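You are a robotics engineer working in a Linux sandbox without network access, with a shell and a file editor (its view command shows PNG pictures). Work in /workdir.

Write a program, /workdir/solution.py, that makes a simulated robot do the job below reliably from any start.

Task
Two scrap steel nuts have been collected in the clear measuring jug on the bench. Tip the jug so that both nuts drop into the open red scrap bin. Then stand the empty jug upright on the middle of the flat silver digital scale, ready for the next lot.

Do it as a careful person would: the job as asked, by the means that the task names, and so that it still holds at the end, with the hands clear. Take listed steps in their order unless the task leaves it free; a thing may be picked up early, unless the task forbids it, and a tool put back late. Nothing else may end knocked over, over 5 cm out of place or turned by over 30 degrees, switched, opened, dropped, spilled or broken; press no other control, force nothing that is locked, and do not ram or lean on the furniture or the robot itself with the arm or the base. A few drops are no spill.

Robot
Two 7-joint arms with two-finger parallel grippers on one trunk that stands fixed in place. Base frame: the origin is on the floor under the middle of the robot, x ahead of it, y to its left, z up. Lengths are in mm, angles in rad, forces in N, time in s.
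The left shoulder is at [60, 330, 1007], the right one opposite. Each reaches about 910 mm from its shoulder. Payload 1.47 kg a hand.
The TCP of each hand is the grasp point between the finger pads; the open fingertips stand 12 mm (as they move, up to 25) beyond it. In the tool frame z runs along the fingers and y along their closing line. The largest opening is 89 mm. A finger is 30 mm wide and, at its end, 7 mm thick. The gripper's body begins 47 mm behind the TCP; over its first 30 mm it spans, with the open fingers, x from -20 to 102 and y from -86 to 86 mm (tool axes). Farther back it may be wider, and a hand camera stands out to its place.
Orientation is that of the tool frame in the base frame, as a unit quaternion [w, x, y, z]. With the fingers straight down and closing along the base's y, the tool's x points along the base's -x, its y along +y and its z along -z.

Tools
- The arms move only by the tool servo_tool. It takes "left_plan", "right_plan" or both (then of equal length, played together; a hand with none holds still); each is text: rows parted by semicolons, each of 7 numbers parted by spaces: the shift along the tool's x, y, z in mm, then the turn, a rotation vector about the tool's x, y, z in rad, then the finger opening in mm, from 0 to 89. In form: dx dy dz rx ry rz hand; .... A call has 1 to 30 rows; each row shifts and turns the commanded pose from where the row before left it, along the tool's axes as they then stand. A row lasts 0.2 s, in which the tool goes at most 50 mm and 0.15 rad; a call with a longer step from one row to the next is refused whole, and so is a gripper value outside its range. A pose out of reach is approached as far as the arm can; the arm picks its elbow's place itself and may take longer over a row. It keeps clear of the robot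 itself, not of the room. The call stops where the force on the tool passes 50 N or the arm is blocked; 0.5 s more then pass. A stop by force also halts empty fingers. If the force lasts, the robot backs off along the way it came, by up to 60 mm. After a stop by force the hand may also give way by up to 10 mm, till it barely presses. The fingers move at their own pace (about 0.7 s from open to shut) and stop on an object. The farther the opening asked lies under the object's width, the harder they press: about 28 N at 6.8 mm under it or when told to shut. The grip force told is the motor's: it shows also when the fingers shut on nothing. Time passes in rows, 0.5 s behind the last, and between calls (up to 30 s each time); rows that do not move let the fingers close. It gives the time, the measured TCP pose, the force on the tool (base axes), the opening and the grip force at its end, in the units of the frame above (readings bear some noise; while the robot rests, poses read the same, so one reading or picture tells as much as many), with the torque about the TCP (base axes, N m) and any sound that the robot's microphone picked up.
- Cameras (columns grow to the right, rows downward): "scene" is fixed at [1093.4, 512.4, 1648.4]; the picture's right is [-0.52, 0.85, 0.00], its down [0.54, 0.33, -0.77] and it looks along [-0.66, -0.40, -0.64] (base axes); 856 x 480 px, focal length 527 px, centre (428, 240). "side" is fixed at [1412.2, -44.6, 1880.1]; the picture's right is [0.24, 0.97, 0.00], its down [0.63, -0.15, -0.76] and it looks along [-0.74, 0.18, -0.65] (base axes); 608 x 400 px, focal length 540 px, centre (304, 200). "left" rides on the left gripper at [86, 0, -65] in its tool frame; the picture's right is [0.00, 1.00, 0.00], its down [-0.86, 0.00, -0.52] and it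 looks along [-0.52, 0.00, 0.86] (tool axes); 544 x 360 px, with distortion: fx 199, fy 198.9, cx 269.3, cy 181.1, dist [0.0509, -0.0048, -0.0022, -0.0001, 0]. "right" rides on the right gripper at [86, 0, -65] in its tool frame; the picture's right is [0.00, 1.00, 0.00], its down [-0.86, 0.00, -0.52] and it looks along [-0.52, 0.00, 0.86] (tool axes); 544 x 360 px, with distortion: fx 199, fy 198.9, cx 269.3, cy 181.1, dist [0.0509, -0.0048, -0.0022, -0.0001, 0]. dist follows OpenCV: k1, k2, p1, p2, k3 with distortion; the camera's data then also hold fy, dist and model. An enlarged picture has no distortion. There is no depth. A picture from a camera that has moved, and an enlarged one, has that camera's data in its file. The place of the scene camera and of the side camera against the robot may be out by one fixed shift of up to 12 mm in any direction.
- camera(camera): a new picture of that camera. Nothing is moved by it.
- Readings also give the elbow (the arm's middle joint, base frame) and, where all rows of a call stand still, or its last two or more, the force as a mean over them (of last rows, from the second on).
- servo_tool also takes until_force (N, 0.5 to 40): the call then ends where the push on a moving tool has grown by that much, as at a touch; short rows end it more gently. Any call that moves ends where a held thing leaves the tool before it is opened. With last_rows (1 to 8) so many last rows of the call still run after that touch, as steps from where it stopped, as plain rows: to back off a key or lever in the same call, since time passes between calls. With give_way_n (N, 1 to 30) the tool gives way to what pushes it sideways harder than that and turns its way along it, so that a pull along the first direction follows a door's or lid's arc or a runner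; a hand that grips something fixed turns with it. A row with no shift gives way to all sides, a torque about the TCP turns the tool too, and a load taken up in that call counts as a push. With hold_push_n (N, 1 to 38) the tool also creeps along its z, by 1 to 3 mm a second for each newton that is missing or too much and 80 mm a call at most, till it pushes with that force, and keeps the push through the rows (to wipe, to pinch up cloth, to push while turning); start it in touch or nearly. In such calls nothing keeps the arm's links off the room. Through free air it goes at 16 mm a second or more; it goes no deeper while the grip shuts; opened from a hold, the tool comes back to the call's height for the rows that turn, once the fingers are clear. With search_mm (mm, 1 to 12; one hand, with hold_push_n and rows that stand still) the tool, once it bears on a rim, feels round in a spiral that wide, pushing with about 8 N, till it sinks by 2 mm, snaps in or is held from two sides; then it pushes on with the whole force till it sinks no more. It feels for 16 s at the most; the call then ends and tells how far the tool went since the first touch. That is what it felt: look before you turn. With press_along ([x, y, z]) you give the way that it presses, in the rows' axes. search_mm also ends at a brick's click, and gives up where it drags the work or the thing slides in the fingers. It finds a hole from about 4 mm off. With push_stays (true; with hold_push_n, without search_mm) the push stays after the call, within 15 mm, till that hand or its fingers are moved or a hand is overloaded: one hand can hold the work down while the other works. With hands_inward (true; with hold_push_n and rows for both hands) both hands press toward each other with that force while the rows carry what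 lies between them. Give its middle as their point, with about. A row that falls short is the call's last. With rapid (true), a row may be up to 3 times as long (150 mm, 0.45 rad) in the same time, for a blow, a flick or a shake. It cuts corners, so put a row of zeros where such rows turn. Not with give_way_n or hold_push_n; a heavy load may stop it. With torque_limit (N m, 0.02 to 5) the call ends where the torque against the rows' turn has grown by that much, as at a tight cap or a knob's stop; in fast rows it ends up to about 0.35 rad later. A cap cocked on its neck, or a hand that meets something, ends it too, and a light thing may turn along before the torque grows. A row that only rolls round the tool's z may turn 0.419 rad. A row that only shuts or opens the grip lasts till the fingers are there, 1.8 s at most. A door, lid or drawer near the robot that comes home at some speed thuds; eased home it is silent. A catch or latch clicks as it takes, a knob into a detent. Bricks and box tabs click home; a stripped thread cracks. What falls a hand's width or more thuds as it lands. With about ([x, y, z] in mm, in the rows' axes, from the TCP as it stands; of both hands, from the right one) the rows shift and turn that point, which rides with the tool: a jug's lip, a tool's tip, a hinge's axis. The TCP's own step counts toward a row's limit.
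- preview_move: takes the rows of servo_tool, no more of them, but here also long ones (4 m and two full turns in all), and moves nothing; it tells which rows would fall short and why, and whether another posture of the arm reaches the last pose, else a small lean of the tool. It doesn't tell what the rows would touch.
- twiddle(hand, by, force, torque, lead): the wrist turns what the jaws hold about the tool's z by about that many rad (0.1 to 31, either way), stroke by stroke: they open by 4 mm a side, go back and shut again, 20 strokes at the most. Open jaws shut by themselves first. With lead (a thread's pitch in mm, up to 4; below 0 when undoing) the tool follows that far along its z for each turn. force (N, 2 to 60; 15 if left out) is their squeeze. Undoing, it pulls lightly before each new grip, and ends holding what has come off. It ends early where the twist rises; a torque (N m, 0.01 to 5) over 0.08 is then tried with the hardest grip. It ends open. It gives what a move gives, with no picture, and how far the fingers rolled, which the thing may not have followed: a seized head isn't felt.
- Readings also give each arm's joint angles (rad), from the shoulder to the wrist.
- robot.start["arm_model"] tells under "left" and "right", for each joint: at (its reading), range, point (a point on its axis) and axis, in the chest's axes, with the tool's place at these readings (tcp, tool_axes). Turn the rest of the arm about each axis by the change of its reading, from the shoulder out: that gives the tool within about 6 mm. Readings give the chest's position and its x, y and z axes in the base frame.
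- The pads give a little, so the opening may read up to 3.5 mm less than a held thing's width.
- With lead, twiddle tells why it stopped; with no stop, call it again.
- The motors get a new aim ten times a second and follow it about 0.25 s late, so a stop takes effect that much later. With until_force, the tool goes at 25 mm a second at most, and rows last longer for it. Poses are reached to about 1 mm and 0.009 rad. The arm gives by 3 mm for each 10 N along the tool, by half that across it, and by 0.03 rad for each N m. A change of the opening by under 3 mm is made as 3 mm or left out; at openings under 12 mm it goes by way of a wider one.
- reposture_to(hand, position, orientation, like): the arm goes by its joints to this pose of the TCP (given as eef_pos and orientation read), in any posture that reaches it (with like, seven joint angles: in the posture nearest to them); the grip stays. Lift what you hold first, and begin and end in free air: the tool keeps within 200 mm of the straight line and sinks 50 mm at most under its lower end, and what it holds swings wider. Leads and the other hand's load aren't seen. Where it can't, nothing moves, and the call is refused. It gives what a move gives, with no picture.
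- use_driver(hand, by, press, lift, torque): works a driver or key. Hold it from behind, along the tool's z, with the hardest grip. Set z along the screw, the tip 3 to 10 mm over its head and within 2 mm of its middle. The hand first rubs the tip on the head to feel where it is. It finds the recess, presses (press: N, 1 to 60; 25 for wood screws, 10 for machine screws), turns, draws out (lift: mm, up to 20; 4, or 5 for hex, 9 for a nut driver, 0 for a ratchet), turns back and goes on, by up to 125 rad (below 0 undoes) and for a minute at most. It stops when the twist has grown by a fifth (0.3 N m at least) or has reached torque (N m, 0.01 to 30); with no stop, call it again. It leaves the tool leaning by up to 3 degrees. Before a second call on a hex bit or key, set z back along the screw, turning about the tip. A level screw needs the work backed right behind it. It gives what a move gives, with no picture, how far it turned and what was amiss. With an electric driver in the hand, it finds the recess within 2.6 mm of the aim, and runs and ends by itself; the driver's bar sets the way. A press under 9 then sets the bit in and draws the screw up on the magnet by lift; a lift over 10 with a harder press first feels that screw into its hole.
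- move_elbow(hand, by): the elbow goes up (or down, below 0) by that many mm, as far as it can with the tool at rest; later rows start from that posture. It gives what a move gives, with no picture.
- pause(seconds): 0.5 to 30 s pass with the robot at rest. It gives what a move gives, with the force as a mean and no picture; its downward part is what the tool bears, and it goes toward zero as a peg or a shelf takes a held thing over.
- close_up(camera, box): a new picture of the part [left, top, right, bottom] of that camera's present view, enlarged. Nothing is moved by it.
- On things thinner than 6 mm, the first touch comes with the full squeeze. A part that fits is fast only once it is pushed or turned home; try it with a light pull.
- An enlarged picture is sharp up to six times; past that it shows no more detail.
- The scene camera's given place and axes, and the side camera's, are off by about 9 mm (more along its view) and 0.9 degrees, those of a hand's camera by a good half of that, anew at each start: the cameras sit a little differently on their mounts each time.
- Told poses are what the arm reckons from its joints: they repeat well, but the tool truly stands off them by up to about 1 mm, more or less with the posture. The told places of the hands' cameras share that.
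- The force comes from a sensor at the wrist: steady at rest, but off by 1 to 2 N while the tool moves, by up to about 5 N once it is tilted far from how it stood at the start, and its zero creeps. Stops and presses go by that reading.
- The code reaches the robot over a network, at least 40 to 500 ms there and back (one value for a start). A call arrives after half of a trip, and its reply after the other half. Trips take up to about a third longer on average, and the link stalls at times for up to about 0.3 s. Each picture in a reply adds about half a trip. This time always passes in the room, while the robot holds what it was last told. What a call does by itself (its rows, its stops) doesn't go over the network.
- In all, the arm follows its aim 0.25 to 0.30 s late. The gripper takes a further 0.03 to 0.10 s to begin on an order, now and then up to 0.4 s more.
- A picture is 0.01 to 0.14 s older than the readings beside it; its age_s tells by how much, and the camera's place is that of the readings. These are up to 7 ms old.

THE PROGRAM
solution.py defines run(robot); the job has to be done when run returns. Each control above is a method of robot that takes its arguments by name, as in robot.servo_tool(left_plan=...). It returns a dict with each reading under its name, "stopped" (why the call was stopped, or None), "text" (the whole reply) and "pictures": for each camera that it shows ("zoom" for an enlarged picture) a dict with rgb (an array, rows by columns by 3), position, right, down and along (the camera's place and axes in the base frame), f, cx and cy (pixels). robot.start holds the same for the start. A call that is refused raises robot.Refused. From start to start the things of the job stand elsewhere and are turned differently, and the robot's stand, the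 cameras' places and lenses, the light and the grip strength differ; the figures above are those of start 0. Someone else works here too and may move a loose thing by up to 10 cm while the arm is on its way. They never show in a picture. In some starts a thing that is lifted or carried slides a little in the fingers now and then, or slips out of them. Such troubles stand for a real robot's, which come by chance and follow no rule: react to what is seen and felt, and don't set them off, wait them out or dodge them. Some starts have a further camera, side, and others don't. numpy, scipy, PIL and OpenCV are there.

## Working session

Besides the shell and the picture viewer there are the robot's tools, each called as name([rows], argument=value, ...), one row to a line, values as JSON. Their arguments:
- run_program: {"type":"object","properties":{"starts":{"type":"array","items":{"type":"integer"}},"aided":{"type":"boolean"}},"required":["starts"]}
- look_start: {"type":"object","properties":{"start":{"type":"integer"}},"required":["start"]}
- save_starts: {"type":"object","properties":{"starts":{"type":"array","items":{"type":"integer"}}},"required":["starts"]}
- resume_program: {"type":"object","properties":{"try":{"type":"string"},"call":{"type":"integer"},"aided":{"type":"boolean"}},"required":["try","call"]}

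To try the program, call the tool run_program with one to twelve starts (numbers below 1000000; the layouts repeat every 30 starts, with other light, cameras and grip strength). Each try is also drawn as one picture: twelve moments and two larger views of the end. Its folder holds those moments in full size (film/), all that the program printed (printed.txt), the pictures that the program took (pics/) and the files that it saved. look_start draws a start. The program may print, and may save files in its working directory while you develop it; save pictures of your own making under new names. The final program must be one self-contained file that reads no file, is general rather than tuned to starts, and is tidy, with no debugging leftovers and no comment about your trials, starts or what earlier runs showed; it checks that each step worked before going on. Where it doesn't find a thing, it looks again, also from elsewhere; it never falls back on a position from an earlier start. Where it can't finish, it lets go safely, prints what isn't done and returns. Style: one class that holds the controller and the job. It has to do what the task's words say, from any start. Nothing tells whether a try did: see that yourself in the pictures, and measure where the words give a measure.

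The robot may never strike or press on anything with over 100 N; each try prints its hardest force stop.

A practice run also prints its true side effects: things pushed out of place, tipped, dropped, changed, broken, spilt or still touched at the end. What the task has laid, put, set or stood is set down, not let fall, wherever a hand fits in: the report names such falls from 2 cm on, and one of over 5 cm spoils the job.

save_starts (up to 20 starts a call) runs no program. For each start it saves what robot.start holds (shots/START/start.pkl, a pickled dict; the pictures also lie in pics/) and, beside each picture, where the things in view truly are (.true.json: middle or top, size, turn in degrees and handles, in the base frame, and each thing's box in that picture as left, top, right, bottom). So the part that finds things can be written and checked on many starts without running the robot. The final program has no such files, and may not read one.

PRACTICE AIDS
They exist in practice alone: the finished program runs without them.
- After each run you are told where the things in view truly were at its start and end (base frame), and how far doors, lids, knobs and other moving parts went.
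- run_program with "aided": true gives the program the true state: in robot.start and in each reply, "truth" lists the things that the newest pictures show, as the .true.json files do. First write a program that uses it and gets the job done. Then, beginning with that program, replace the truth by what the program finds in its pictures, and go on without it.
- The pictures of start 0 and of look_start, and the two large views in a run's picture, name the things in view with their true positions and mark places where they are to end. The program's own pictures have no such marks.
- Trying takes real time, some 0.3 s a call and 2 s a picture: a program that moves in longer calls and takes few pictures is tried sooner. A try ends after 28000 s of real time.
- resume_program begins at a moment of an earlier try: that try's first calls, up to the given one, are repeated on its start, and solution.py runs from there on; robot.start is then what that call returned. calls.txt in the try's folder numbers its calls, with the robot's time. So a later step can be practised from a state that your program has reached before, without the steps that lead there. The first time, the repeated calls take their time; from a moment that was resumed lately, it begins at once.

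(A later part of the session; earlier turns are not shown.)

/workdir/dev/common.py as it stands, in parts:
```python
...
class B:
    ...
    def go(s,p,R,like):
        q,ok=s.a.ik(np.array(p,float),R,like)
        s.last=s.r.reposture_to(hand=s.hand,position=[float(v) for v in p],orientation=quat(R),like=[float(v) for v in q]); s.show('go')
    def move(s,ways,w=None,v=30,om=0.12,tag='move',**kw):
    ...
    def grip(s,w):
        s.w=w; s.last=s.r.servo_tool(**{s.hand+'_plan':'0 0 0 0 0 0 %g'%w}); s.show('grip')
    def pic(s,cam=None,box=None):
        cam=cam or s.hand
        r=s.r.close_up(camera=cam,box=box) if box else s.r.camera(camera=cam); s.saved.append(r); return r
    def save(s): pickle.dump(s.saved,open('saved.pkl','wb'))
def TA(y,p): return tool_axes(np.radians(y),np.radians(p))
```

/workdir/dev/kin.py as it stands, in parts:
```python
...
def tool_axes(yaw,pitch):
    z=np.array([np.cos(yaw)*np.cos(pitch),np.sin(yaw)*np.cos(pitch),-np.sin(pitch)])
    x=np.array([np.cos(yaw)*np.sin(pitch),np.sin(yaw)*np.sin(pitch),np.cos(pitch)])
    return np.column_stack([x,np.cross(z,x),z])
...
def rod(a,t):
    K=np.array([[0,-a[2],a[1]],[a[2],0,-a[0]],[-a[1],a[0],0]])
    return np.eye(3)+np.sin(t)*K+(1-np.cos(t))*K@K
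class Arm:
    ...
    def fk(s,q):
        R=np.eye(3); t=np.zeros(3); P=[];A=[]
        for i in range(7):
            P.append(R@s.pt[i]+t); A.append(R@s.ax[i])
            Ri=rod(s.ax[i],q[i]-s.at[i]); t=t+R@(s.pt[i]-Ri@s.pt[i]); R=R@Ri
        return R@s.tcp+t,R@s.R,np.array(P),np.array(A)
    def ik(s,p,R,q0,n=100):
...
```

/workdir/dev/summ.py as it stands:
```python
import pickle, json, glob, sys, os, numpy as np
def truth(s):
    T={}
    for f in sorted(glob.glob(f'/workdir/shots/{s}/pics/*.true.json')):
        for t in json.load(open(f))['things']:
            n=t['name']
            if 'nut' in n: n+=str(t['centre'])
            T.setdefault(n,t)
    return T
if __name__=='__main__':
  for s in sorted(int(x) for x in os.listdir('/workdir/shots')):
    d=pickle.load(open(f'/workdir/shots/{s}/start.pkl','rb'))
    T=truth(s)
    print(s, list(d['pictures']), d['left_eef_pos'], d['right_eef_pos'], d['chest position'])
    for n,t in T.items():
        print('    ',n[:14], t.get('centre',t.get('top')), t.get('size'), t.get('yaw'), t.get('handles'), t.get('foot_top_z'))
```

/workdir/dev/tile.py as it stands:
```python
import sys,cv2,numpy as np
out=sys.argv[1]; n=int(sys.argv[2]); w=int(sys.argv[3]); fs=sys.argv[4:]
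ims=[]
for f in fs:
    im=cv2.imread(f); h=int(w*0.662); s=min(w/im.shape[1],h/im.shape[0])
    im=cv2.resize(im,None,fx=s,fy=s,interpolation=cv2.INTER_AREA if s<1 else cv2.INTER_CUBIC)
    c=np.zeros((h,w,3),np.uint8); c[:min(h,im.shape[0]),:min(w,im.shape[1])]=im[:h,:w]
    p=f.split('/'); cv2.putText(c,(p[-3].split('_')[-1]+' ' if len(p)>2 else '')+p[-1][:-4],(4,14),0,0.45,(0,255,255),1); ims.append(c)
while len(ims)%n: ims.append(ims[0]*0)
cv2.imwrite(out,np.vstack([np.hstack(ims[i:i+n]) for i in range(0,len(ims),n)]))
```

run_program(starts=[2], aided=true)

```text
start 2: the program ran to its end; ended at 29 s after 18 calls; force stops 0; side effects: none; picture: runs/004_start2/film.png
truly, at the start (base frame, mm): measuring jug middle [635.0, 205.0, 922.0], turned 180.0 degrees; scrap bin middle [724.0, 43.0, 912.0], turned -89.0 degrees; M16 nut middle [630.0, 205.0, 860.0], turned -90.0 degrees; M16 nut middle [670.0, 205.0, 860.0], turned -90.0 degrees; kitchen scale pan top [658.0, -205.0, 868.0], turned -90.0 degrees
truly, at the end (base frame, mm): measuring jug middle [638.0, 206.0, 922.0], turned -180.0 degrees; scrap bin middle [724.0, 43.0, 912.0], turned -89.0 degrees; M16 nut middle [632.0, 206.0, 860.0], turned -90.0 degrees; M16 nut middle [672.0, 206.0, 860.0], turned -90.0 degrees; kitchen scale pan top [658.0, -205.0, 868.0], turned -90.0 degrees; left bench drawer middle [697.0, 117.0, 734.0], slid to 0.0 (shut 0.0, open 400.0)
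truly, parts that move: left bench drawer slides from 0 (shut) to 400 (open) mm: 0 at the start, 0 to 0 on the way, 0 at the end
go 4.0 None [495.4, 205.2, 1159.4] F [0.0, -0.6, 0.4] T [0.06, 0.03, 0.06] w 88.9 0.1 q [-0.009, -0.627, 0.297, 2.37, -0.07, 0.62, 0.342] [] []
move 8.0 None [605.1, 393.8, 950.1] F [-0.5, -1.4, -0.3] T [0.04, -0.02, 0.13] w 88.9 0.0 q [1.789, -0.958, -1.995, 1.707, 0.386, 1.206, -1.913] [] []
clock: 8.0
left_eef_pos: [605.1, 393.8, 950.1]
left_orientation: [0.369, 0.625, -0.528, 0.441]
left_wrist_force: [-0.5, -1.4, -0.3]
left_torque: [0.04, -0.02, 0.13]
left_width: 88.9
left_grip_force: 0.0
left_joint angles: [1.789, -0.958, -1.995, 1.707, 0.386, 1.206, -1.913]
left_elbow: [161.1, 566.1, 1157.8]
right_eef_pos: [312.8, -68.5, 1236.1]
right_orientation: [0.0, 0.0, 1.0, 0.0]
right_wrist_force: [-0.2, 0.2, 0.0]
right_torque: [-0.03, -0.03, -0.01]
right_width: 88.9
right_grip_force: 0.1
right_joint angles: [0.745, -0.227, 0.044, 1.487, 0.01, 1.881, -2.349]
right_elbow: [47.9, -337.8, 1304.1]
left joints allow a turn about the tool's z of: [1.92, -5.236]
chest position: [-0.1, -0.0, 1007.1]
chest axes: [[1.0, -0.0001, 0.0001], [0.0001, 1.0, 0.0001], [-0.0001, -0.0001, 1.0]]
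move 14.2 None [476.4, 204.6, 1010.7] F [-0.2, -1.1, 0.4] T [0.12, 0.02, 0.13] w 88.9 0.1 q [-0.091, -0.6, 0.443, 2.763, -0.117, 0.19, 0.492] [] []
move 16.2 None [554.1, 205.1, 940.1] F [-0.4, -0.2, 0.2] T [0.02, -0.02, 0.02] w 88.9 0.0 q [-0.965, -0.278, 1.189, 2.606, -0.344, -0.124, 0.67] [] []
pause 17.5 None [554.0, 204.9, 940.0] F [-0.4, -0.5, 0.2] T [0.06, -0.02, 0.06] w 88.9 0.0 q [-0.969, -0.281, 1.194, 2.606, -0.344, -0.126, 0.67] [] []
grip 19.0 None [554.0, 204.8, 940.0] F [-0.5, -0.6, 0.3] T [0.06, -0.02, 0.05] w 22.1 27.9 q [-0.969, -0.281, 1.194, 2.606, -0.344, -0.126, 0.67] [] []
move 21.1 None [555.9, 205.0, 979.9] F [-0.4, -0.5, -2.0] T [0.07, 0.19, 0.06] w 22.1 28.0 q [-0.59, -0.286, 0.826, 2.573, -0.288, 0.002, 0.586] [] []
pause 22.8 None [555.8, 204.9, 979.6] F [-0.4, -0.7, -2.1] T [0.07, 0.18, 0.07] w 22.1 27.9 q [-0.592, -0.286, 0.827, 2.573, -0.288, 0.002, 0.586] [] []
move 26.1 None [555.2, 205.6, 939.5] F [-0.3, -0.4, 0.6] T [0.01, 0.0, 0.01] w 22.1 28.0 q [-1.012, -0.291, 1.232, 2.611, -0.342, -0.154, 0.675] [] []
grip 27.4 None [555.3, 205.8, 938.5] F [-0.3, -0.4, 0.2] T [0.04, -0.02, 0.05] w 60.1 0.2 q [-1.002, -0.283, 1.223, 2.604, -0.344, -0.134, 0.672] [] []
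move 29.0 None [474.1, 204.1, 1009.2] F [-0.9, -1.0, 0.3] T [0.12, -0.04, 0.11] w 60.1 0.1 q [-0.077, -0.604, 0.428, 2.773, -0.161, 0.182, 0.525] [] []
```

```bash
cd /workdir; ls runs/004_start2/pics/*.png | tr '\n' ' '; python3 dev/tile.py dev/v.png 2 816 $(ls runs/004_start2/pics/*.png | grep -v /000 | sed -n '2,7p')
```

```text
runs/004_start2/pics/000_left.png runs/004_start2/pics/000_right.png runs/004_start2/pics/000_scene.png runs/004_start2/pics/000_side.png runs/004_start2/pics/004_left.png runs/004_start2/pics/005_zoom.png runs/004_start2/pics/006_zoom.png runs/004_start2/pics/009_left.png runs/004_start2/pics/013_left.png runs/004_start2/pics/017_left.png runs/004_start2/pics/018_scene.png 
```

View /workdir/dev/v.png

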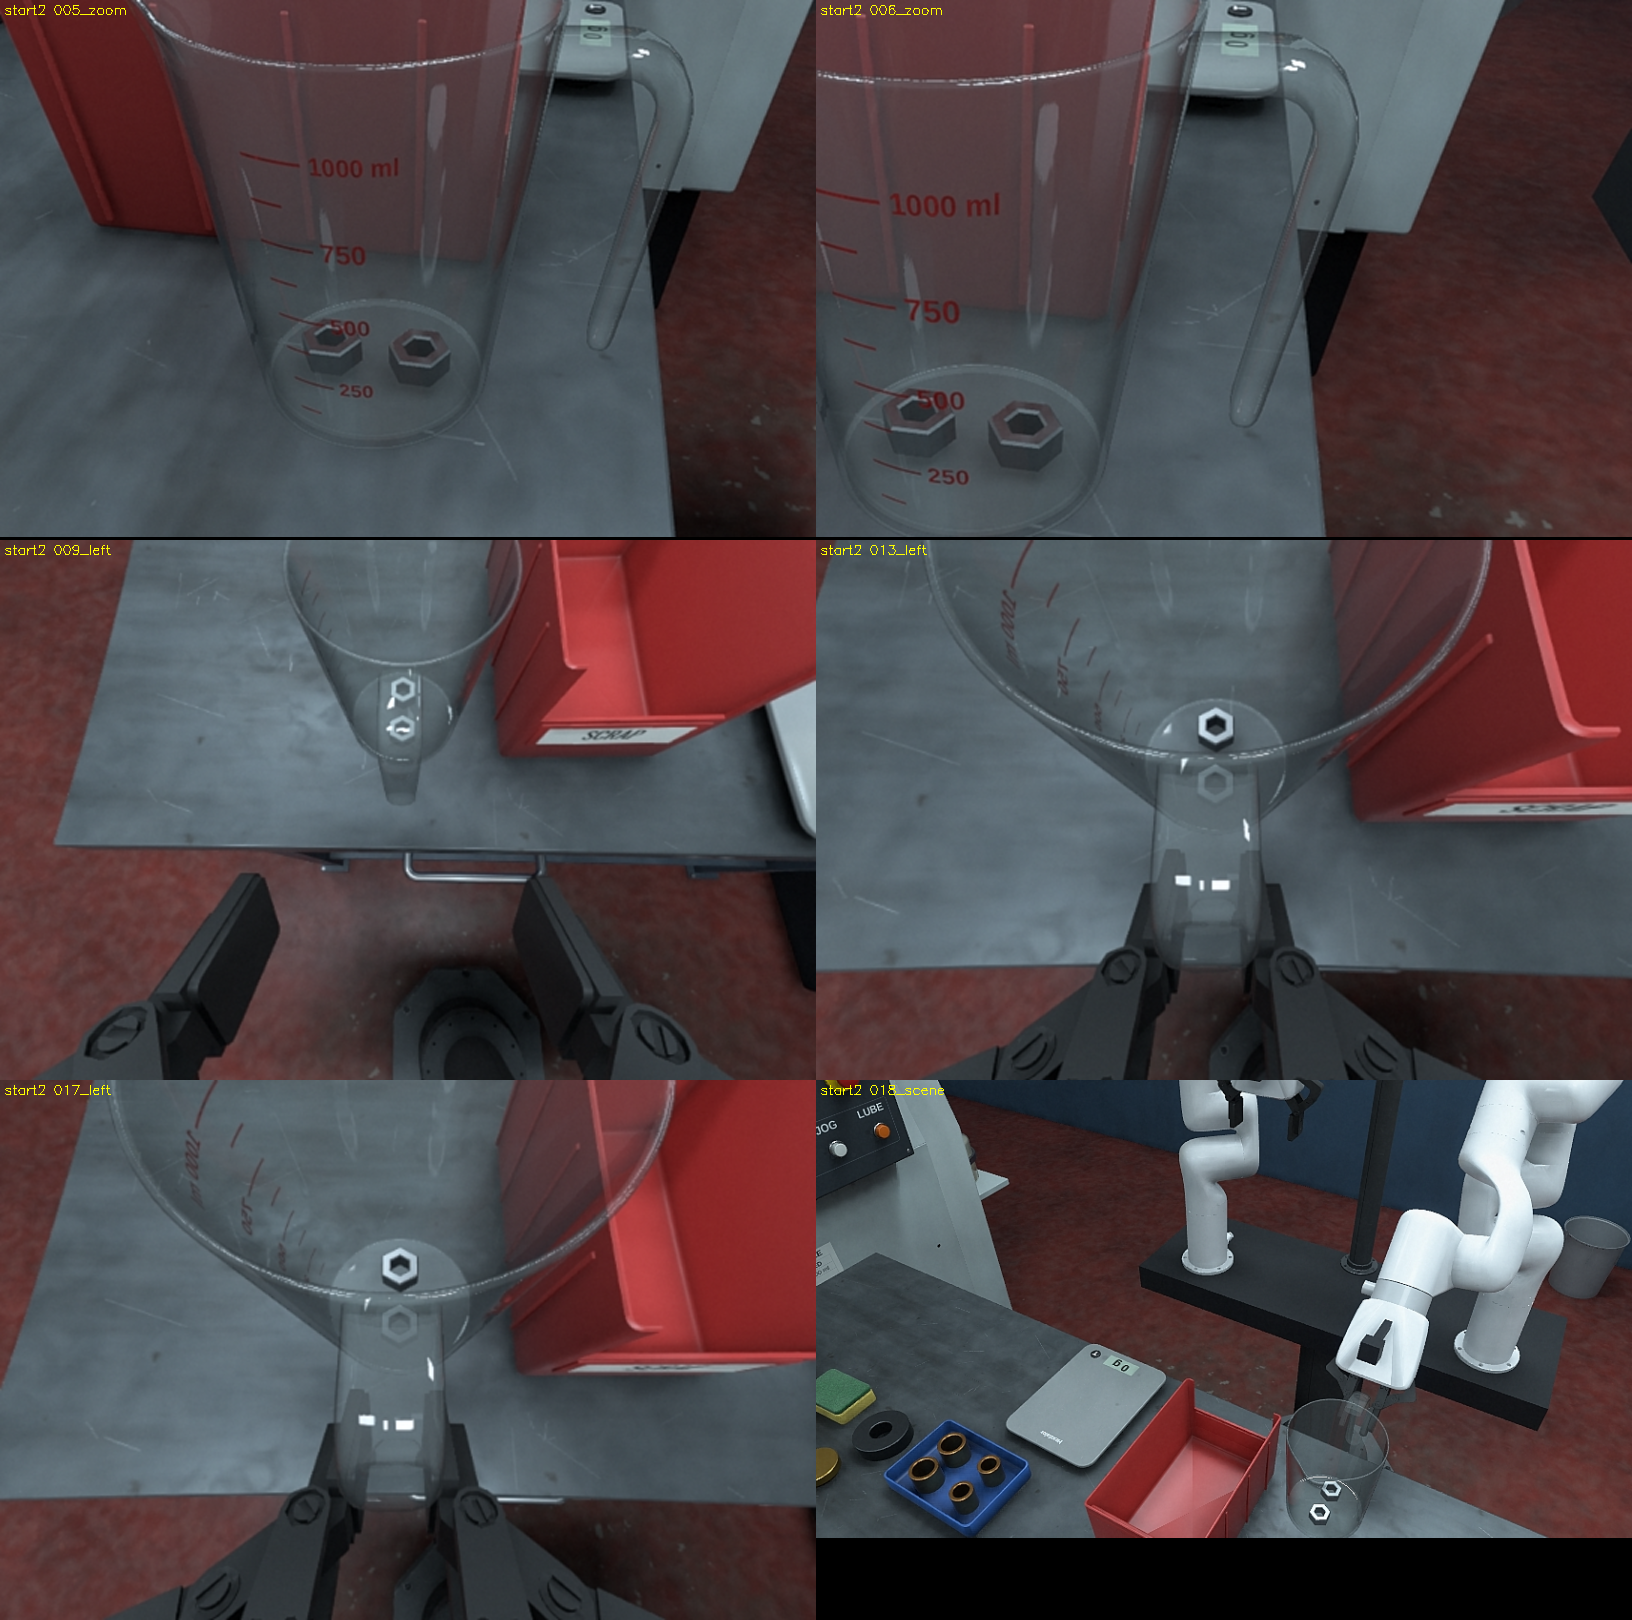

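```bash
cd /workdir; cat > dev/t2.py <<'E'
import pickle,sys; sys.path.insert(0,'/workdir/dev')
from kin import *
from summ import truth
np.set_printoptions(precision=2,suppress=True,linewidth=200)
Rz=lambda a: rod(np.array([0,0,1.]),a)
def study(s,p,beta,side,TH=130,verbose=False):
    d=pickle.load(open(f'/workdir/shots/{s}/start.pkl','rb')); T=truth(s)
    hand='right' if s==6 else 'left'; a=Arm(d,hand); sh=a.pt[0]
    if hand=='right': side=-side
    jy=np.radians(T['measuring jug']['yaw']+180); h=np.array(T['measuring jug']['handles'][0])+[0,0,10]
    b=np.array(T['scrap bin']['centre']); sc=np.array(T['kitchen scale pan']['top'])
    G=tool_axes(0,p); g=np.array([-95,0,90.])
    ways=[(h+[0,0,230]-60*Rz(jy)[:,0],tool_axes(jy,np.radians(45))),(h-80*tool_axes(jy,p)[:,2],tool_axes(jy,p)),(h,tool_axes(jy,p)),(h+[0,0,150],tool_axes(jy,p))]
    head=np.arctan2(b[1]-sh[1],b[0]-sh[0])
    dj=np.array([np.sin(beta),side*np.cos(beta),0]); ax=np.cross([0,0,1],dj)
    lip=60*dj+[0,0,145]; 
    for th in np.radians(np.arange(0,TH+1,10)):
        J=rod(ax,th); z=J@G[:,2]; Y=Rz(head-np.arctan2(z[1],z[0])); J=Y@J
        low=min((J@(50*dj))[2],(J@lip)[2])
        o=b-25*(Y@dj)-J@lip; o[2]=995-low
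        ways.append((o+J@g,J@G))
    n=len(ways); ways+=ways[-2:3:-1]
    yaw=np.arctan2(sc[1]-sh[1],sc[0]-sh[0]); sy=np.radians(T['kitchen scale pan']['yaw']+90); yaw=sy+np.clip(yaw-sy,-0.45,0.45)
    t=sc+Rz(yaw)@g
    ways+=[(t+[0,0,130],tool_axes(yaw,p)),(t,tool_axes(yaw,p))]
    q,ok=a.ik(*ways[0],np.array([0,-0.6,0,2.4,0,0.6,0]))
    Q=[];fail=0;wz=1e9
    for i,(p1,R1) in enumerate(ways):
        p0,R0=a.fk(q)[:2]; rv=Rot.from_matrix(R0.T@R1).as_rotvec(); m=int(max(np.linalg.norm(p1-p0)/30,np.linalg.norm(rv)/.15))+1
        for k in range(1,m+1):
            q,ok=a.ik(p0+(p1-p0)*k/m,R0@Rot.from_rotvec(rv*k/m).as_matrix(),q,30); Q.append(q); fail+=not ok
        if 3<i<n: P=a.fk(q)[2]; wz=min(wz,P[5][2],P[6][2])
        if verbose: print(i,p1.round(),q,ok)
    Q=np.array(Q)
    return fail,np.minimum(Q-a.rng[:,0],a.rng[:,1]-Q).min(0),np.abs(np.diff(Q,axis=0)).max(),wz
if __name__=='__main__':
  for p,beta in [(20,10),(30,20),(30,35),(40,30),(40,45)]:
    for side in (1,-1):
        r=[study(s,np.radians(p),np.radians(beta),side) for s in (0,5,6,7,9,13,15,16,17,28)]
        print(p,beta,side,[x[0] for x in r],np.min([x[1] for x in r],0),round(max(x[2] for x in r),2),round(min(x[3] for x in r)))
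E
python3 dev/t2.py
```

```text
20 10 1 [0, 0, 0, 0, 0, 0, 0, 0, 0, 0] [0.47 0.99 0.03 0.1  1.68 0.28 0.46] 0.48 990
20 10 -1 [0, 0, 0, 0, 0, 0, 0, 0, 0, 0] [0.2  0.82 0.34 0.1  1.54 0.25 0.54] 0.55 990
30 20 1 [0, 0, 2, 0, 0, 0, 0, 0, 9, 0] [0.3  0.03 0.03 0.15 0.03 0.32 0.03] 0.94 1002
30 20 -1 [0, 11, 9, 0, 0, 0, 1, 0, 6, 0] [0.03 0.74 0.23 0.15 0.03 0.32 0.32] 1.56 1002
30 35 1 [0, 1, 1, 0, 0, 0, 0, 1, 1, 0] [0.3  1.16 0.03 0.15 0.17 0.7  0.03] 0.83 1057
30 35 -1 [0, 0, 14, 0, 0, 0, 2, 1, 0, 0] [0.03 1.18 0.31 0.15 0.14 0.71 0.03] 1.35 1057
40 30 1 [12, 1, 1, 0, 18, 0, 1, 1, 0, 0] [0.74 0.03 0.13 0.27 0.03 0.29 0.03] 0.99 1008
40 30 -1 [12, 0, 0, 21, 18, 0, 11, 0, 2, 0] [0.74 0.03 0.74 0.27 0.03 0.29 0.03] 1.72 1009
40 45 1 [1, 0, 760, 1, 24, 0, 0, 219, 0, 0] [0.03 0.03 0.03 0.03 0.03 0.03 0.03] 4.16 622
40 45 -1 [1, 0, 231, 2, 22, 0, 1, 267, 0, 0] [0.03 0.03 0.03 0.03 0.03 0.03 0.03] 4.96 638
```

```bash
cd /workdir; (cat dev/kin.py dev/common.py; cat <<'E'
Rz=lambda a: rod(np.array([0,0,1.]),a)
def run(robot):
    s=robot.start; T={}
    def upd(r,tag=''):
        nuts=[]
        for t in r.get('truth',[]):
            if 'nut' in t['name']: nuts.append(t['centre'])
            else: T[t['name']]=t
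        r['tag']=tag
        print('  TRUTH',tag,[(t['name'][-4:],t.get('centre',t.get('top')),t.get('yaw'),t.get('tilt')) for t in r.get('truth',[]) if t['name'] in('measuring jug','scrap bin','kitchen scale pan')],nuts)
    upd(s,'start')
    hand='left' if abs(T['measuring jug']['yaw'])>160 else 'right'
    other='left' if hand=='right' else 'right'; sg=1 if hand=='left' else -1
    b=B(robot,hand); o=B(robot,other); sh=b.a.pt[0]
    def look(tag,cam=None,box=None): upd(b.pic(cam,box),tag)
    like=np.array([0,-0.6,0,2.4,0,0.6,0])
    o.go([330,-sg*330,1330],TA(sg*20,50),like)
    b.go([380,sg*200,1250],TA(0,50),like)
    look('survey'); look('survey_other',other)
    p=np.radians(20); G=tool_axes(0,p); g=np.array([-95,0,95.])
    def jug():
        t=T['measuring jug']; return np.array(t['handles'][0])+[0,0,15],np.radians(t['yaw']+180)
    h,jy=jug()
    b.move([(h+[0,0,215]-50*Rz(jy)[:,0],tool_axes(jy,np.radians(45)))],v=45)
    look('above'); look('above_zoom',box=[150,50,390,210])
    for _ in range(3):
        h,jy=jug()
        b.move([(h-70*tool_axes(jy,p)[:,2]+[0,0,15],tool_axes(jy,p))],w=65,v=40)
        look('pre')
        if np.linalg.norm(jug()[0]-h)<5: break
    b.move([(h,tool_axes(jy,p))],v=20)
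    look('at')
    b.grip(0)
    b.move([(h+[0,0,15],tool_axes(jy,p))],v=10); look('lift1')
    b.move([(h+[0,0,155],tool_axes(jy,p))],v=25); look('lift2')
    bn=np.array(T['scrap bin']['centre'])
    head=np.arctan2(bn[1]-sh[1],bn[0]-sh[0]); beta=np.radians(15); side=sg
    dj=np.array([np.sin(beta),side*np.cos(beta),0]); ax=np.cross([0,0,1],dj); lip=60*dj+[0,0,145]
    ways=[]
    for th in np.radians(np.arange(0,131,10)):
        J=rod(ax,th); z=J@G[:,2]; Y=Rz(head-np.arctan2(z[1],z[0])); J=Y@J
        low=min((J@(50*dj))[2],(J@lip)[2])
        c=bn-25*(Y@dj)-J@lip; c[2]=1000-low
        ways.append((c+J@g,J@G))
    b.move(ways[:1],v=35); look('overbin')
    b.move(ways[1:10],om=0.1); look('tip90')
    for k in range(10,14):
        b.move(ways[k:k+1],om=0.04); print(b.last['text'].split('chest axes')[1][70:]); look('tip%d0'%k)
    b.move(ways[-2::-1],om=0.1); look('poured')
    t=T['kitchen scale pan']; sc=np.array(t['top'])
    yaw=np.arctan2(sc[1]-sh[1],sc[0]-sh[0]); sy=np.radians(t['yaw']+90); yaw=sy+np.clip(yaw-sy,-0.4,0.4)
    t=sc+Rz(yaw)@g; R=tool_axes(yaw,p)
    b.move([(t+[0,0,140]-110*Rz(yaw)[:,0],R)],v=35); look('scale_far')
    b.move([(t+[0,0,140],R),(t+[0,0,20],R)],v=30); look('scale_hover')
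    b.move([(t+[0,0,-8],R)],v=4,until_force=4)
    b.grip(55); look('open')
    b.move([(t-80*R[:,2],R),(t+[0,0,215]-50*Rz(yaw)[:,0],tool_axes(yaw,np.radians(45)))],v=35,w=55); look('end')
    b.save()
E
) > solution.py
```

```text
(no output)
```

run_program(starts=[0,6], aided=true)

```text
start 0: the program ran to its end; ended at 58 s after 39 calls; force stops 0; side effects: none; picture: runs/005_start0/film.png
truly, at the start (base frame, mm): measuring jug middle [635.0, 411.0, 922.0], turned 180.0 degrees; scrap bin middle [735.0, 187.0, 912.0], turned -91.0 degrees; M16 nut middle [630.0, 411.0, 860.0], turned -90.0 degrees; M16 nut middle [670.0, 411.0, 860.0], turned -90.0 degrees; kitchen scale pan top [658.0, 1.0, 868.0], turned -90.0 degrees; kitchen scale tare button middle [554.0, -54.0, 869.0], slid to -0.0 (shut 0.0, open 2.0)
truly, at the end (base frame, mm): measuring jug middle [645.0, 6.0, 940.0], turned 157.0 degrees; scrap bin middle [735.0, 188.0, 912.0], turned -91.0 degrees; M16 nut middle [656.0, 195.0, 866.0], turned -158.0 degrees; M16 nut middle [718.0, 196.0, 860.0], turned 142.0 degrees; kitchen scale pan top [658.0, 1.0, 868.0], turned -90.0 degrees; kitchen scale tare button middle [554.0, -54.0, 869.0], slid to -0.0 (shut 0.0, open 2.0); kitchen scale middle [640.0, 1.0, 859.0], turned -90.0 degrees; small bronze bush middle [820.0, -29.0, 871.0], turned -90.0 degrees
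truly, parts that move: kitchen scale tare button slides from 0 (shut) to 2 (open) mm: -0 at the start, -0 to -0 on the way, -0 at the end; left bench drawer slides from 0 (shut) to 400 (open) mm: 0 at the start, 0 to 0 on the way, 0 at the end
8, 0.3, 2.676, 0.89, -0.454, -0.576] [] []
  TRUTH scale_far [(' jug', [544.0, 49.0, 1082.0], 157.0, 0), (' bin', [735.0, 188.0, 912.0], -91.0, 0), (' pan', [658.0, 1.0, 868.0], -90.0, None)] [[656.0, 195.0, 866.0], [718.0, 196.0, 860.0]]
move 50.6 None [570.9, 37.7, 982.9] F [3.5, -0.3, -1.2] T [0.12, 0.37, -0.15] w 21.6 27.7 q [0.48, 0.26, 0.176, 2.459, 0.34, -0.826, -0.188] [] []
  TRUTH scale_hover [(' jug', [645.0, 6.0, 962.0], 157.0, 0), (' bin', [735.0, 188.0, 912.0], -91.0, 0), (' pan', [658.0, 1.0, 868.0], -90.0, None)] [[656.0, 195.0, 866.0], [718.0, 196.0, 860.0]]
move 53.3 stopped in row 7 (left hand): the force on the tool changed by as much as was asked; the commanded pose now lies on the row's line, as far along as the tool got [570.3, 37.9, 961.3] F [4.0, -0.7, 0.9] T [0.03, 0.26, -0.14] w 21.6 27.9 q [0.48, 0.332, 0.173, 2.456, 0.319, -0.895, -0.176] [] []
clock: 53.3
left_eef_pos: [570.3, 37.9, 961.3]
left_orientation: [0.114, 0.801, -0.164, 0.564]
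left_wrist_force: [4.0, -0.7, 0.9]
left_torque: [0.03, 0.26, -0.14]
left_width: 21.6
left_grip_force: 27.9
left_joint angles: [0.48, 0.332, 0.173, 2.456, 0.319, -0.895, -0.176]
left_elbow: [184.0, 255.0, 1267.0]
right_eef_pos: [330.0, -329.9, 1330.3]
right_orientation: [-0.059, 0.926, 0.163, 0.336]
right_wrist_force: [-1.0, 0.5, -1.6]
right_torque: [0.03, -0.27, -0.08]
right_width: 88.9
right_grip_force: 0.0
right_joint angles: [-0.546, -0.319, 0.068, 1.292, -2.628, -1.639, 2.494]
right_elbow: [26.0, -305.1, 1301.9]
left joints allow a turn about the tool's z of: [5.411, -5.236]
chest position: [-0.0, 0.0, 1007.1]
chest axes: [[1.0, 0.0, 0.0], [0.0, 1.0, 0.0], [0.0, 0.0, 1.0]]
stopped in row 7 (left hand): the force on the tool changed by as much as was asked; the commanded pose now lies on the row's line, as far along as the tool got
grip 54.7 None [570.3, 37.9, 961.3] F [3.6, -0.5, 0.6] T [0.07, 0.27, -0.13] w 54.7 0.0 q [0.48, 0.332, 0.175, 2.456, 0.319, -0.897, -0.176] [] []
  TRUTH open [(' jug', [645.0, 6.0, 940.0], 157.0, 0), (' bin', [735.0, 188.0, 912.0], -91.0, 0), (' pan', [658.0, 1.0, 868.0], -90.0, None)] [[656.0, 195.0, 866.0], [718.0, 196.0, 860.0]]
move 58.0 None [525.2, 56.9, 1177.9] F [2.3, -0.2, 0.7] T [0.06, 0.32, -0.08] w 54.7 0.0 q [-0.642, -0.614, 0.946, 2.061, 0.74, 0.728, -0.36] [] []
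  TRUTH end [(' jug', [645.0, 6.0, 940.0], 157.0, 0), (' bin', [735.0, 188.0, 912.0], -91.0, 0), (' pan', [658.0, 1.0, 868.0], -90.0, None)] [[656.0, 195.0, 866.0], [718.0, 196.0, 860.0]]

start 6: the program ran to its end; ended at 62 s after 39 calls; force stops 0; side effects: none; picture: runs/005_start6/film.png
truly, at the start (base frame, mm): measuring jug middle [487.0, 129.0, 922.0], turned -135.0 degrees; scrap bin middle [704.0, 99.0, 912.0], turned -49.0 degrees; M16 nut middle [483.0, 125.0, 860.0], turned -45.0 degrees; M16 nut middle [511.0, 153.0, 860.0], turned -45.0 degrees; kitchen scale pan top [793.0, -145.0, 868.0], turned -45.0 degrees
truly, at the end (base frame, mm): measuring jug middle [773.0, -153.0, 940.0], turned -157.0 degrees; scrap bin middle [705.0, 98.0, 912.0], turned -49.0 degrees; M16 nut middle [703.0, 74.0, 866.0], turned 157.0 degrees; M16 nut middle [672.0, 49.0, 866.0], turned -123.0 degrees; kitchen scale pan top [793.0, -145.0, 868.0], turned -45.0 degrees; kitchen scale tare button middle [758.0, -257.0, 869.0], slid to -0.0 (shut 0.0, open 2.0); kitchen scale middle [780.0, -158.0, 859.0], turned -45.0 degrees; small bronze bush middle [928.0, -52.0, 871.0], turned -45.0 degrees
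truly, parts that move: left bench drawer slides from 0 (shut) to 400 (open) mm: 0 at the start, 0 to 0 on the way, 0 at the end; kitchen scale tare button slides from 0 (shut) to 2 (open) mm: -0 at the start, -0 to -0 on the way, -0 at the end
.67] [] []
  TRUTH scale_far [(' jug', [676.0, -191.0, 1071.0], -157.0, 7), (' bin', [705.0, 98.0, 912.0], -49.0, 0), (' pan', [793.0, -145.0, 868.0], -45.0, None)] [[703.0, 74.0, 866.0], [672.0, 49.0, 866.0]]
move 53.8 None [704.7, -180.7, 983.4] F [0.1, -0.6, -1.7] T [-0.02, 0.14, 0.07] w 21.5 27.0 q [1.417, 0.827, -1.388, 2.066, 2.48, 0.749, -1.874] [] []
  TRUTH scale_hover [(' jug', [777.0, -151.0, 952.0], -158.0, 7), (' bin', [705.0, 98.0, 912.0], -49.0, 0), (' pan', [793.0, -145.0, 868.0], -45.0, None)] [[703.0, 74.0, 866.0], [672.0, 49.0, 866.0]]
move 55.9 stopped in row 5 (right hand): the force on the tool changed by as much as was asked; the commanded pose now lies on the row's line, as far along as the tool got [705.4, -181.3, 976.8] F [0.4, -1.0, -1.4] T [0.02, 0.05, 0.1] w 21.5 27.0 q [1.407, 0.841, -1.375, 2.07, 2.51, 0.763, -1.892] [] []
clock: 55.9
left_eef_pos: [330.0, 330.0, 1329.9]
left_orientation: [0.059, 0.925, -0.164, 0.337]
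left_wrist_force: [1.5, -0.7, 0.5]
left_torque: [0.08, 0.23, 0.04]
left_width: 88.8
left_grip_force: 0.1
left_joint angles: [0.195, -0.902, -0.161, 1.916, 0.063, 1.447, -0.284]
left_elbow: [-132.0, 377.0, 1229.2]
right_eef_pos: [705.4, -181.3, 976.8]
right_orientation: [-0.109, 0.802, 0.155, 0.567]
right_wrist_force: [0.4, -1.0, -1.4]
right_torque: [0.02, 0.05, 0.1]
right_width: 21.5
right_grip_force: 27.0
right_joint angles: [1.407, 0.841, -1.375, 2.07, 2.51, 0.763, -1.892]
right_elbow: [148.0, -116.0, 1195.0]
right joints allow a turn about the tool's z of: [6.283, -2.094]
chest position: [0.0, -0.0, 1006.8]
chest axes: [[1.0, 0.0, -0.0001], [0.0, 1.0, 0.0], [0.0001, 0.0, 1.0]]
stopped in row 5 (right hand): the force on the tool changed by as much as was asked; the commanded pose now lies on the row's line, as far along as the tool got
grip 58.1 None [704.8, -182.0, 977.3] F [-0.2, -0.6, -0.3] T [0.04, -0.04, 0.06] w 54.8 0.1 q [1.407, 0.836, -1.377, 2.07, 2.494, 0.757, -1.885] [] []
  TRUTH open [(' jug', [773.0, -153.0, 940.0], -157.0, 0), (' bin', [705.0, 98.0, 912.0], -49.0, 0), (' pan', [793.0, -145.0, 868.0], -45.0, None)] [[703.0, 74.0, 866.0], [672.0, 49.0, 866.0]]
move 61.3 None [658.7, -200.1, 1176.9] F [0.4, 0.0, -0.4] T [0.02, 0.01, 0.03] w 54.8 0.1 q [1.627, 0.618, -1.852, 1.777, 1.157, 0.979, -0.855] [] []
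  TRUTH end [(' jug', [773.0, -153.0, 940.0], -157.0, 0), (' bin', [705.0, 98.0, 912.0], -49.0, 0), (' pan', [793.0, -145.0, 868.0], -45.0, None)] [[703.0, 74.0, 866.0], [672.0, 49.0, 866.0]]
```

```bash
cd /workdir; grep -E "^(  TRUTH|move|grip|go)" runs/005_start6/printed.txt | cut -c1-215 | sed -e 's/ q \[/ q[/' | sed -n '1,42p'; grep -iE "thud|sound|heard|microph" runs/005_start*/printed.txt; ls runs/005_start6/
```

```text
  TRUTH start [(' jug', [487.0, 129.0, 922.0], -135.0, 0), (' bin', [704.0, 99.0, 912.0], -49.0, 0), (' pan', [793.0, -145.0, 868.0], -45.0, None)] [[483.0, 125.0, 860.0], [511.0, 153.0, 860.0]]
go 3.3 None [330.0, 329.9, 1329.9] F [1.6, -0.8, 0.6] T [0.11, 0.24, 0.05] w 88.8 0.1 q[0.195, -0.902, -0.161, 1.918, 0.065, 1.447, -0.283] [] []
go 7.4 None [380.3, -200.2, 1250.0] F [0.2, -0.1, 0.0] T [0.01, 0.04, 0.0] w 88.8 0.0 q[0.026, -0.874, 0.284, 2.169, 0.031, 1.141, 0.288] [] []
  TRUTH survey [(' jug', [487.0, 129.0, 922.0], -135.0, 0), (' bin', [704.0, 99.0, 912.0], -49.0, 0), (' pan', [793.0, -145.0, 868.0], -45.0, None)] [[483.0, 125.0, 860.0], [511.0, 153.0, 860.0]]
  TRUTH survey_other [(' jug', [487.0, 129.0, 922.0], -135.0, 0), (' bin', [704.0, 99.0, 912.0], -49.0, 0), (' pan', [793.0, -145.0, 868.0], -45.0, None)] [[483.0, 125.0, 860.0], [511.0, 153.0, 860.0]]
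move 11.3 None [392.9, 36.2, 1160.7] F [0.1, -0.3, -0.5] T [0.07, -0.02, 0.01] w 88.8 0.1 q[0.447, -0.494, 0.34, 2.281, 0.265, 0.553, -0.138] [] []
  TRUTH above [(' jug', [487.0, 129.0, 922.0], -135.0, 0), (' bin', [704.0, 99.0, 912.0], -49.0, 0), (' pan', [793.0, -145.0, 868.0], -45.0, None)] [[483.0, 125.0, 860.0], [511.0, 153.0, 860.0]]
  TRUTH above_zoom [(' jug', [487.0, 129.0, 922.0], -135.0, 0), (' bin', [704.0, 99.0, 912.0], -49.0, 0), (' pan', [793.0, -145.0, 868.0], -45.0, None)] [[483.0, 125.0, 860.0], [511.0, 153.0, 860.0]]
move 14.8 None [383.0, 26.6, 983.5] F [0.1, -0.6, -0.2] T [0.06, 0.01, 0.06] w 64.8 0.1 q[1.087, -0.017, -0.188, 2.854, 0.129, -0.916, -0.038] [] []
  TRUTH pre [(' jug', [487.0, 129.0, 922.0], -135.0, 0), (' bin', [704.0, 99.0, 912.0], -49.0, 0), (' pan', [793.0, -145.0, 868.0], -45.0, None)] [[483.0, 125.0, 860.0], [511.0, 153.0, 860.0]]
move 16.8 None [430.4, 71.9, 945.3] F [0.0, -0.6, -0.3] T [0.06, -0.04, 0.05] w 64.8 0.0 q[1.049, 0.293, -0.192, 2.618, 0.075, -0.984, 0.037] [] []
  TRUTH at [(' jug', [487.0, 129.0, 922.0], -135.0, 0), (' bin', [704.0, 99.0, 912.0], -49.0, 0), (' pan', [793.0, -145.0, 868.0], -45.0, None)] [[483.0, 125.0, 860.0], [511.0, 153.0, 860.0]]
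grip 18.7 None [430.0, 71.8, 944.9] F [0.0, -0.7, -0.4] T [0.09, -0.04, 0.06] w 21.5 26.4 q[1.051, 0.295, -0.192, 2.618, 0.077, -0.986, 0.037] [] []
move 20.0 None [430.2, 71.4, 959.3] F [0.4, -0.6, -2.5] T [-0.07, 0.12, 0.08] w 21.5 26.4 q[1.044, 0.234, -0.194, 2.628, 0.056, -0.932, 0.033] [] []
  TRUTH lift1 [(' jug', [486.0, 129.0, 937.0], -134.0, 0), (' bin', [704.0, 99.0, 912.0], -49.0, 0), (' pan', [793.0, -145.0, 868.0], -45.0, None)] [[482.0, 125.0, 875.0], [510.0, 154.0, 875.0]]
move 22.4 None [429.1, 72.8, 1100.5] F [-0.2, -0.3, -2.3] T [-0.11, 0.12, 0.0] w 21.5 26.8 q[1.016, -0.19, -0.07, 2.552, 0.361, -0.469, -0.283] [] []
  TRUTH lift2 [(' jug', [486.0, 129.0, 1075.0], -135.0, 2), (' bin', [704.0, 99.0, 912.0], -49.0, 0), (' pan', [793.0, -145.0, 868.0], -45.0, None)] [[481.0, 124.0, 1013.0], [509.0, 153.0, 1012.0]]
move 24.5 None [561.7, 101.8, 1094.8] F [0.1, -0.3, -2.3] T [-0.07, 0.16, 0.03] w 21.5 27.4 q[0.988, 0.202, -0.131, 2.096, 0.616, -0.435, -0.452] [] []
  TRUTH overbin [(' jug', [628.0, 147.0, 1069.0], -146.0, 2), (' bin', [704.0, 99.0, 912.0], -49.0, 0), (' pan', [793.0, -145.0, 868.0], -45.0, None)] [[622.0, 143.0, 1007.0], [656.0, 166.0, 1006.0]]
move 29.4 None [597.6, 150.6, 1084.7] F [0.4, -0.6, -3.3] T [-0.03, 0.06, 0.06] w 21.5 26.5 q[1.772, 0.798, -1.232, 1.621, 2.491, 0.176, -0.099] [] []
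  TRUTH tip90 [(' jug', [667.0, 193.0, 1065.0], -165.0, 90), (' bin', [704.0, 99.0, 912.0], -49.0, 0), (' pan', [793.0, -145.0, 868.0], -45.0, None)] [[658.0, 254.0, 1027.0], [683.0, 261.0, 1032.0]]
move 31.6 None [602.2, 140.5, 1091.5] F [0.0, -0.8, -2.6] T [-0.09, 0.14, 0.09] w 21.5 26.7 q[1.799, 0.819, -1.306, 1.665, 2.681, 0.251, -0.086] [] []
  TRUTH tip100 [(' jug', [673.0, 184.0, 1077.0], -164.0, 101), (' bin', [704.0, 99.0, 912.0], -49.0, 0), (' pan', [793.0, -145.0, 868.0], -45.0, None)] [[665.0, 251.0, 1051.0], [690.0, 256.0, 1056.0]]
move 33.8 None [606.1, 126.5, 1097.3] F [0.0, -0.8, -1.9] T [-0.05, 0.1, 0.08] w 21.5 26.7 q[1.827, 0.815, -1.358, 1.733, 2.829, 0.344, -0.072] [] ['heard']
  TRUTH tip110 [(' jug', [677.0, 171.0, 1087.0], -163.0, 110), (' bin', [705.0, 98.0, 912.0], -49.0, 0), (' pan', [793.0, -145.0, 868.0], -45.0, None)] [[703.0, 74.0, 866.0], [672.0, 49.0, 866.0]]
move 36.1 None [610.0, 109.4, 1098.0] F [-0.1, -0.9, -2.1] T [-0.02, 0.09, 0.09] w 21.5 27.1 q[1.847, 0.805, -1.391, 1.808, 2.971, 0.431, -0.045] [] []
  TRUTH tip120 [(' jug', [681.0, 154.0, 1094.0], -162.0, 121), (' bin', [705.0, 98.0, 912.0], -49.0, 0), (' pan', [793.0, -145.0, 868.0], -45.0, None)] [[703.0, 74.0, 866.0], [672.0, 49.0, 866.0]]
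move 39.4 None [612.0, 94.1, 1097.4] F [-0.3, -0.9, -1.8] T [-0.06, 0.11, 0.08] w 21.5 26.7 q[1.89, 0.962, -1.492, 1.902, 3.06, 0.576, 0.199] [] []
  TRUTH tip130 [(' jug', [683.0, 138.0, 1099.0], -160.0, 131), (' bin', [705.0, 98.0, 912.0], -49.0, 0), (' pan', [793.0, -145.0, 868.0], -45.0, None)] [[703.0, 74.0, 866.0], [672.0, 49.0, 866.0]]
move 46.7 None [560.9, 103.4, 1094.7] F [0.1, -0.6, -1.9] T [-0.02, 0.09, 0.07] w 21.5 26.8 q[2.061, 0.894, -1.56, 1.922, 2.1, 0.372, -1.279] [] []
  TRUTH poured [(' jug', [627.0, 147.0, 1068.0], -146.0, 3), (' bin', [705.0, 98.0, 912.0], -49.0, 0), (' pan', [793.0, -145.0, 868.0], -45.0, None)] [[703.0, 74.0, 866.0], [672.0, 49.0, 866.0]]
move 50.9 None [603.3, -221.5, 1102.9] F [0.0, -0.6, -2.0] T [0.0, 0.09, 0.06] w 21.5 27.1 q[2.032, 0.709, -2.049, 2.347, 2.059, 0.721, -1.67] [] []
  TRUTH scale_far [(' jug', [676.0, -191.0, 1071.0], -157.0, 7), (' bin', [705.0, 98.0, 912.0], -49.0, 0), (' pan', [793.0, -145.0, 868.0], -45.0, None)] [[703.0, 74.0, 866.0], [672.0, 49.0, 866.0]]
move 53.8 None [704.7, -180.7, 983.4] F [0.1, -0.6, -1.7] T [-0.02, 0.14, 0.07] w 21.5 27.0 q[1.417, 0.827, -1.388, 2.066, 2.48, 0.749, -1.874] [] []
  TRUTH scale_hover [(' jug', [777.0, -151.0, 952.0], -158.0, 7), (' bin', [705.0, 98.0, 912.0], -49.0, 0), (' pan', [793.0, -145.0, 868.0], -45.0, None)] [[703.0, 74.0, 866.0], [672.0, 49.0, 866.0]]
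move 55.9 stopped in row 5 (right hand): the force on the tool changed by as much as was asked; the commanded pose now lies on the row's line, as far along as the tool got [705.4, -181.3, 976.8] F [0.4, -1.0, -1.4] 
grip 58.1 None [704.8, -182.0, 977.3] F [-0.2, -0.6, -0.3] T [0.04, -0.04, 0.06] w 54.8 0.1 q[1.407, 0.836, -1.377, 2.07, 2.494, 0.757, -1.885] [] []
  TRUTH open [(' jug', [773.0, -153.0, 940.0], -157.0, 0), (' bin', [705.0, 98.0, 912.0], -49.0, 0), (' pan', [793.0, -145.0, 868.0], -45.0, None)] [[703.0, 74.0, 866.0], [672.0, 49.0, 866.0]]
move 61.3 None [658.7, -200.1, 1176.9] F [0.4, 0.0, -0.4] T [0.02, 0.01, 0.03] w 54.8 0.1 q[1.627, 0.618, -1.852, 1.777, 1.157, 0.979, -0.855] [] []
  TRUTH end [(' jug', [773.0, -153.0, 940.0], -157.0, 0), (' bin', [705.0, 98.0, 912.0], -49.0, 0), (' pan', [793.0, -145.0, 868.0], -45.0, None)] [[703.0, 74.0, 866.0], [672.0, 49.0, 866.0]]
runs/005_start0/printed.txt:move 34.9 None [653.2, 126.1, 1096.9] F [3.8, -0.2, -1.2] T [0.06, 0.27, -0.09] w 21.6 28.2 q [0.042, 0.248, 0.454, 2.279, 0.363, -0.883, 1.676] [] ['heard']
runs/005_start0/printed.txt:ud, thud
runs/005_start6/printed.txt:move 33.8 None [606.1, 126.5, 1097.3] F [0.0, -0.8, -1.9] T [-0.05, 0.1, 0.08] w 21.5 26.7 q [1.827, 0.815, -1.358, 1.733, 2.829, 0.344, -0.072] [] ['heard']
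runs/005_start6/printed.txt:ud, thud
calls.txt
film
film.png
pics
printed.txt
saved.pkl
solution.py
```

```bash
cd /workdir; python3 dev/tile.py dev/v.png 4 480 $(ls runs/005_start0/pics/*.png | grep -v /000)
```

```text
(no output)
```

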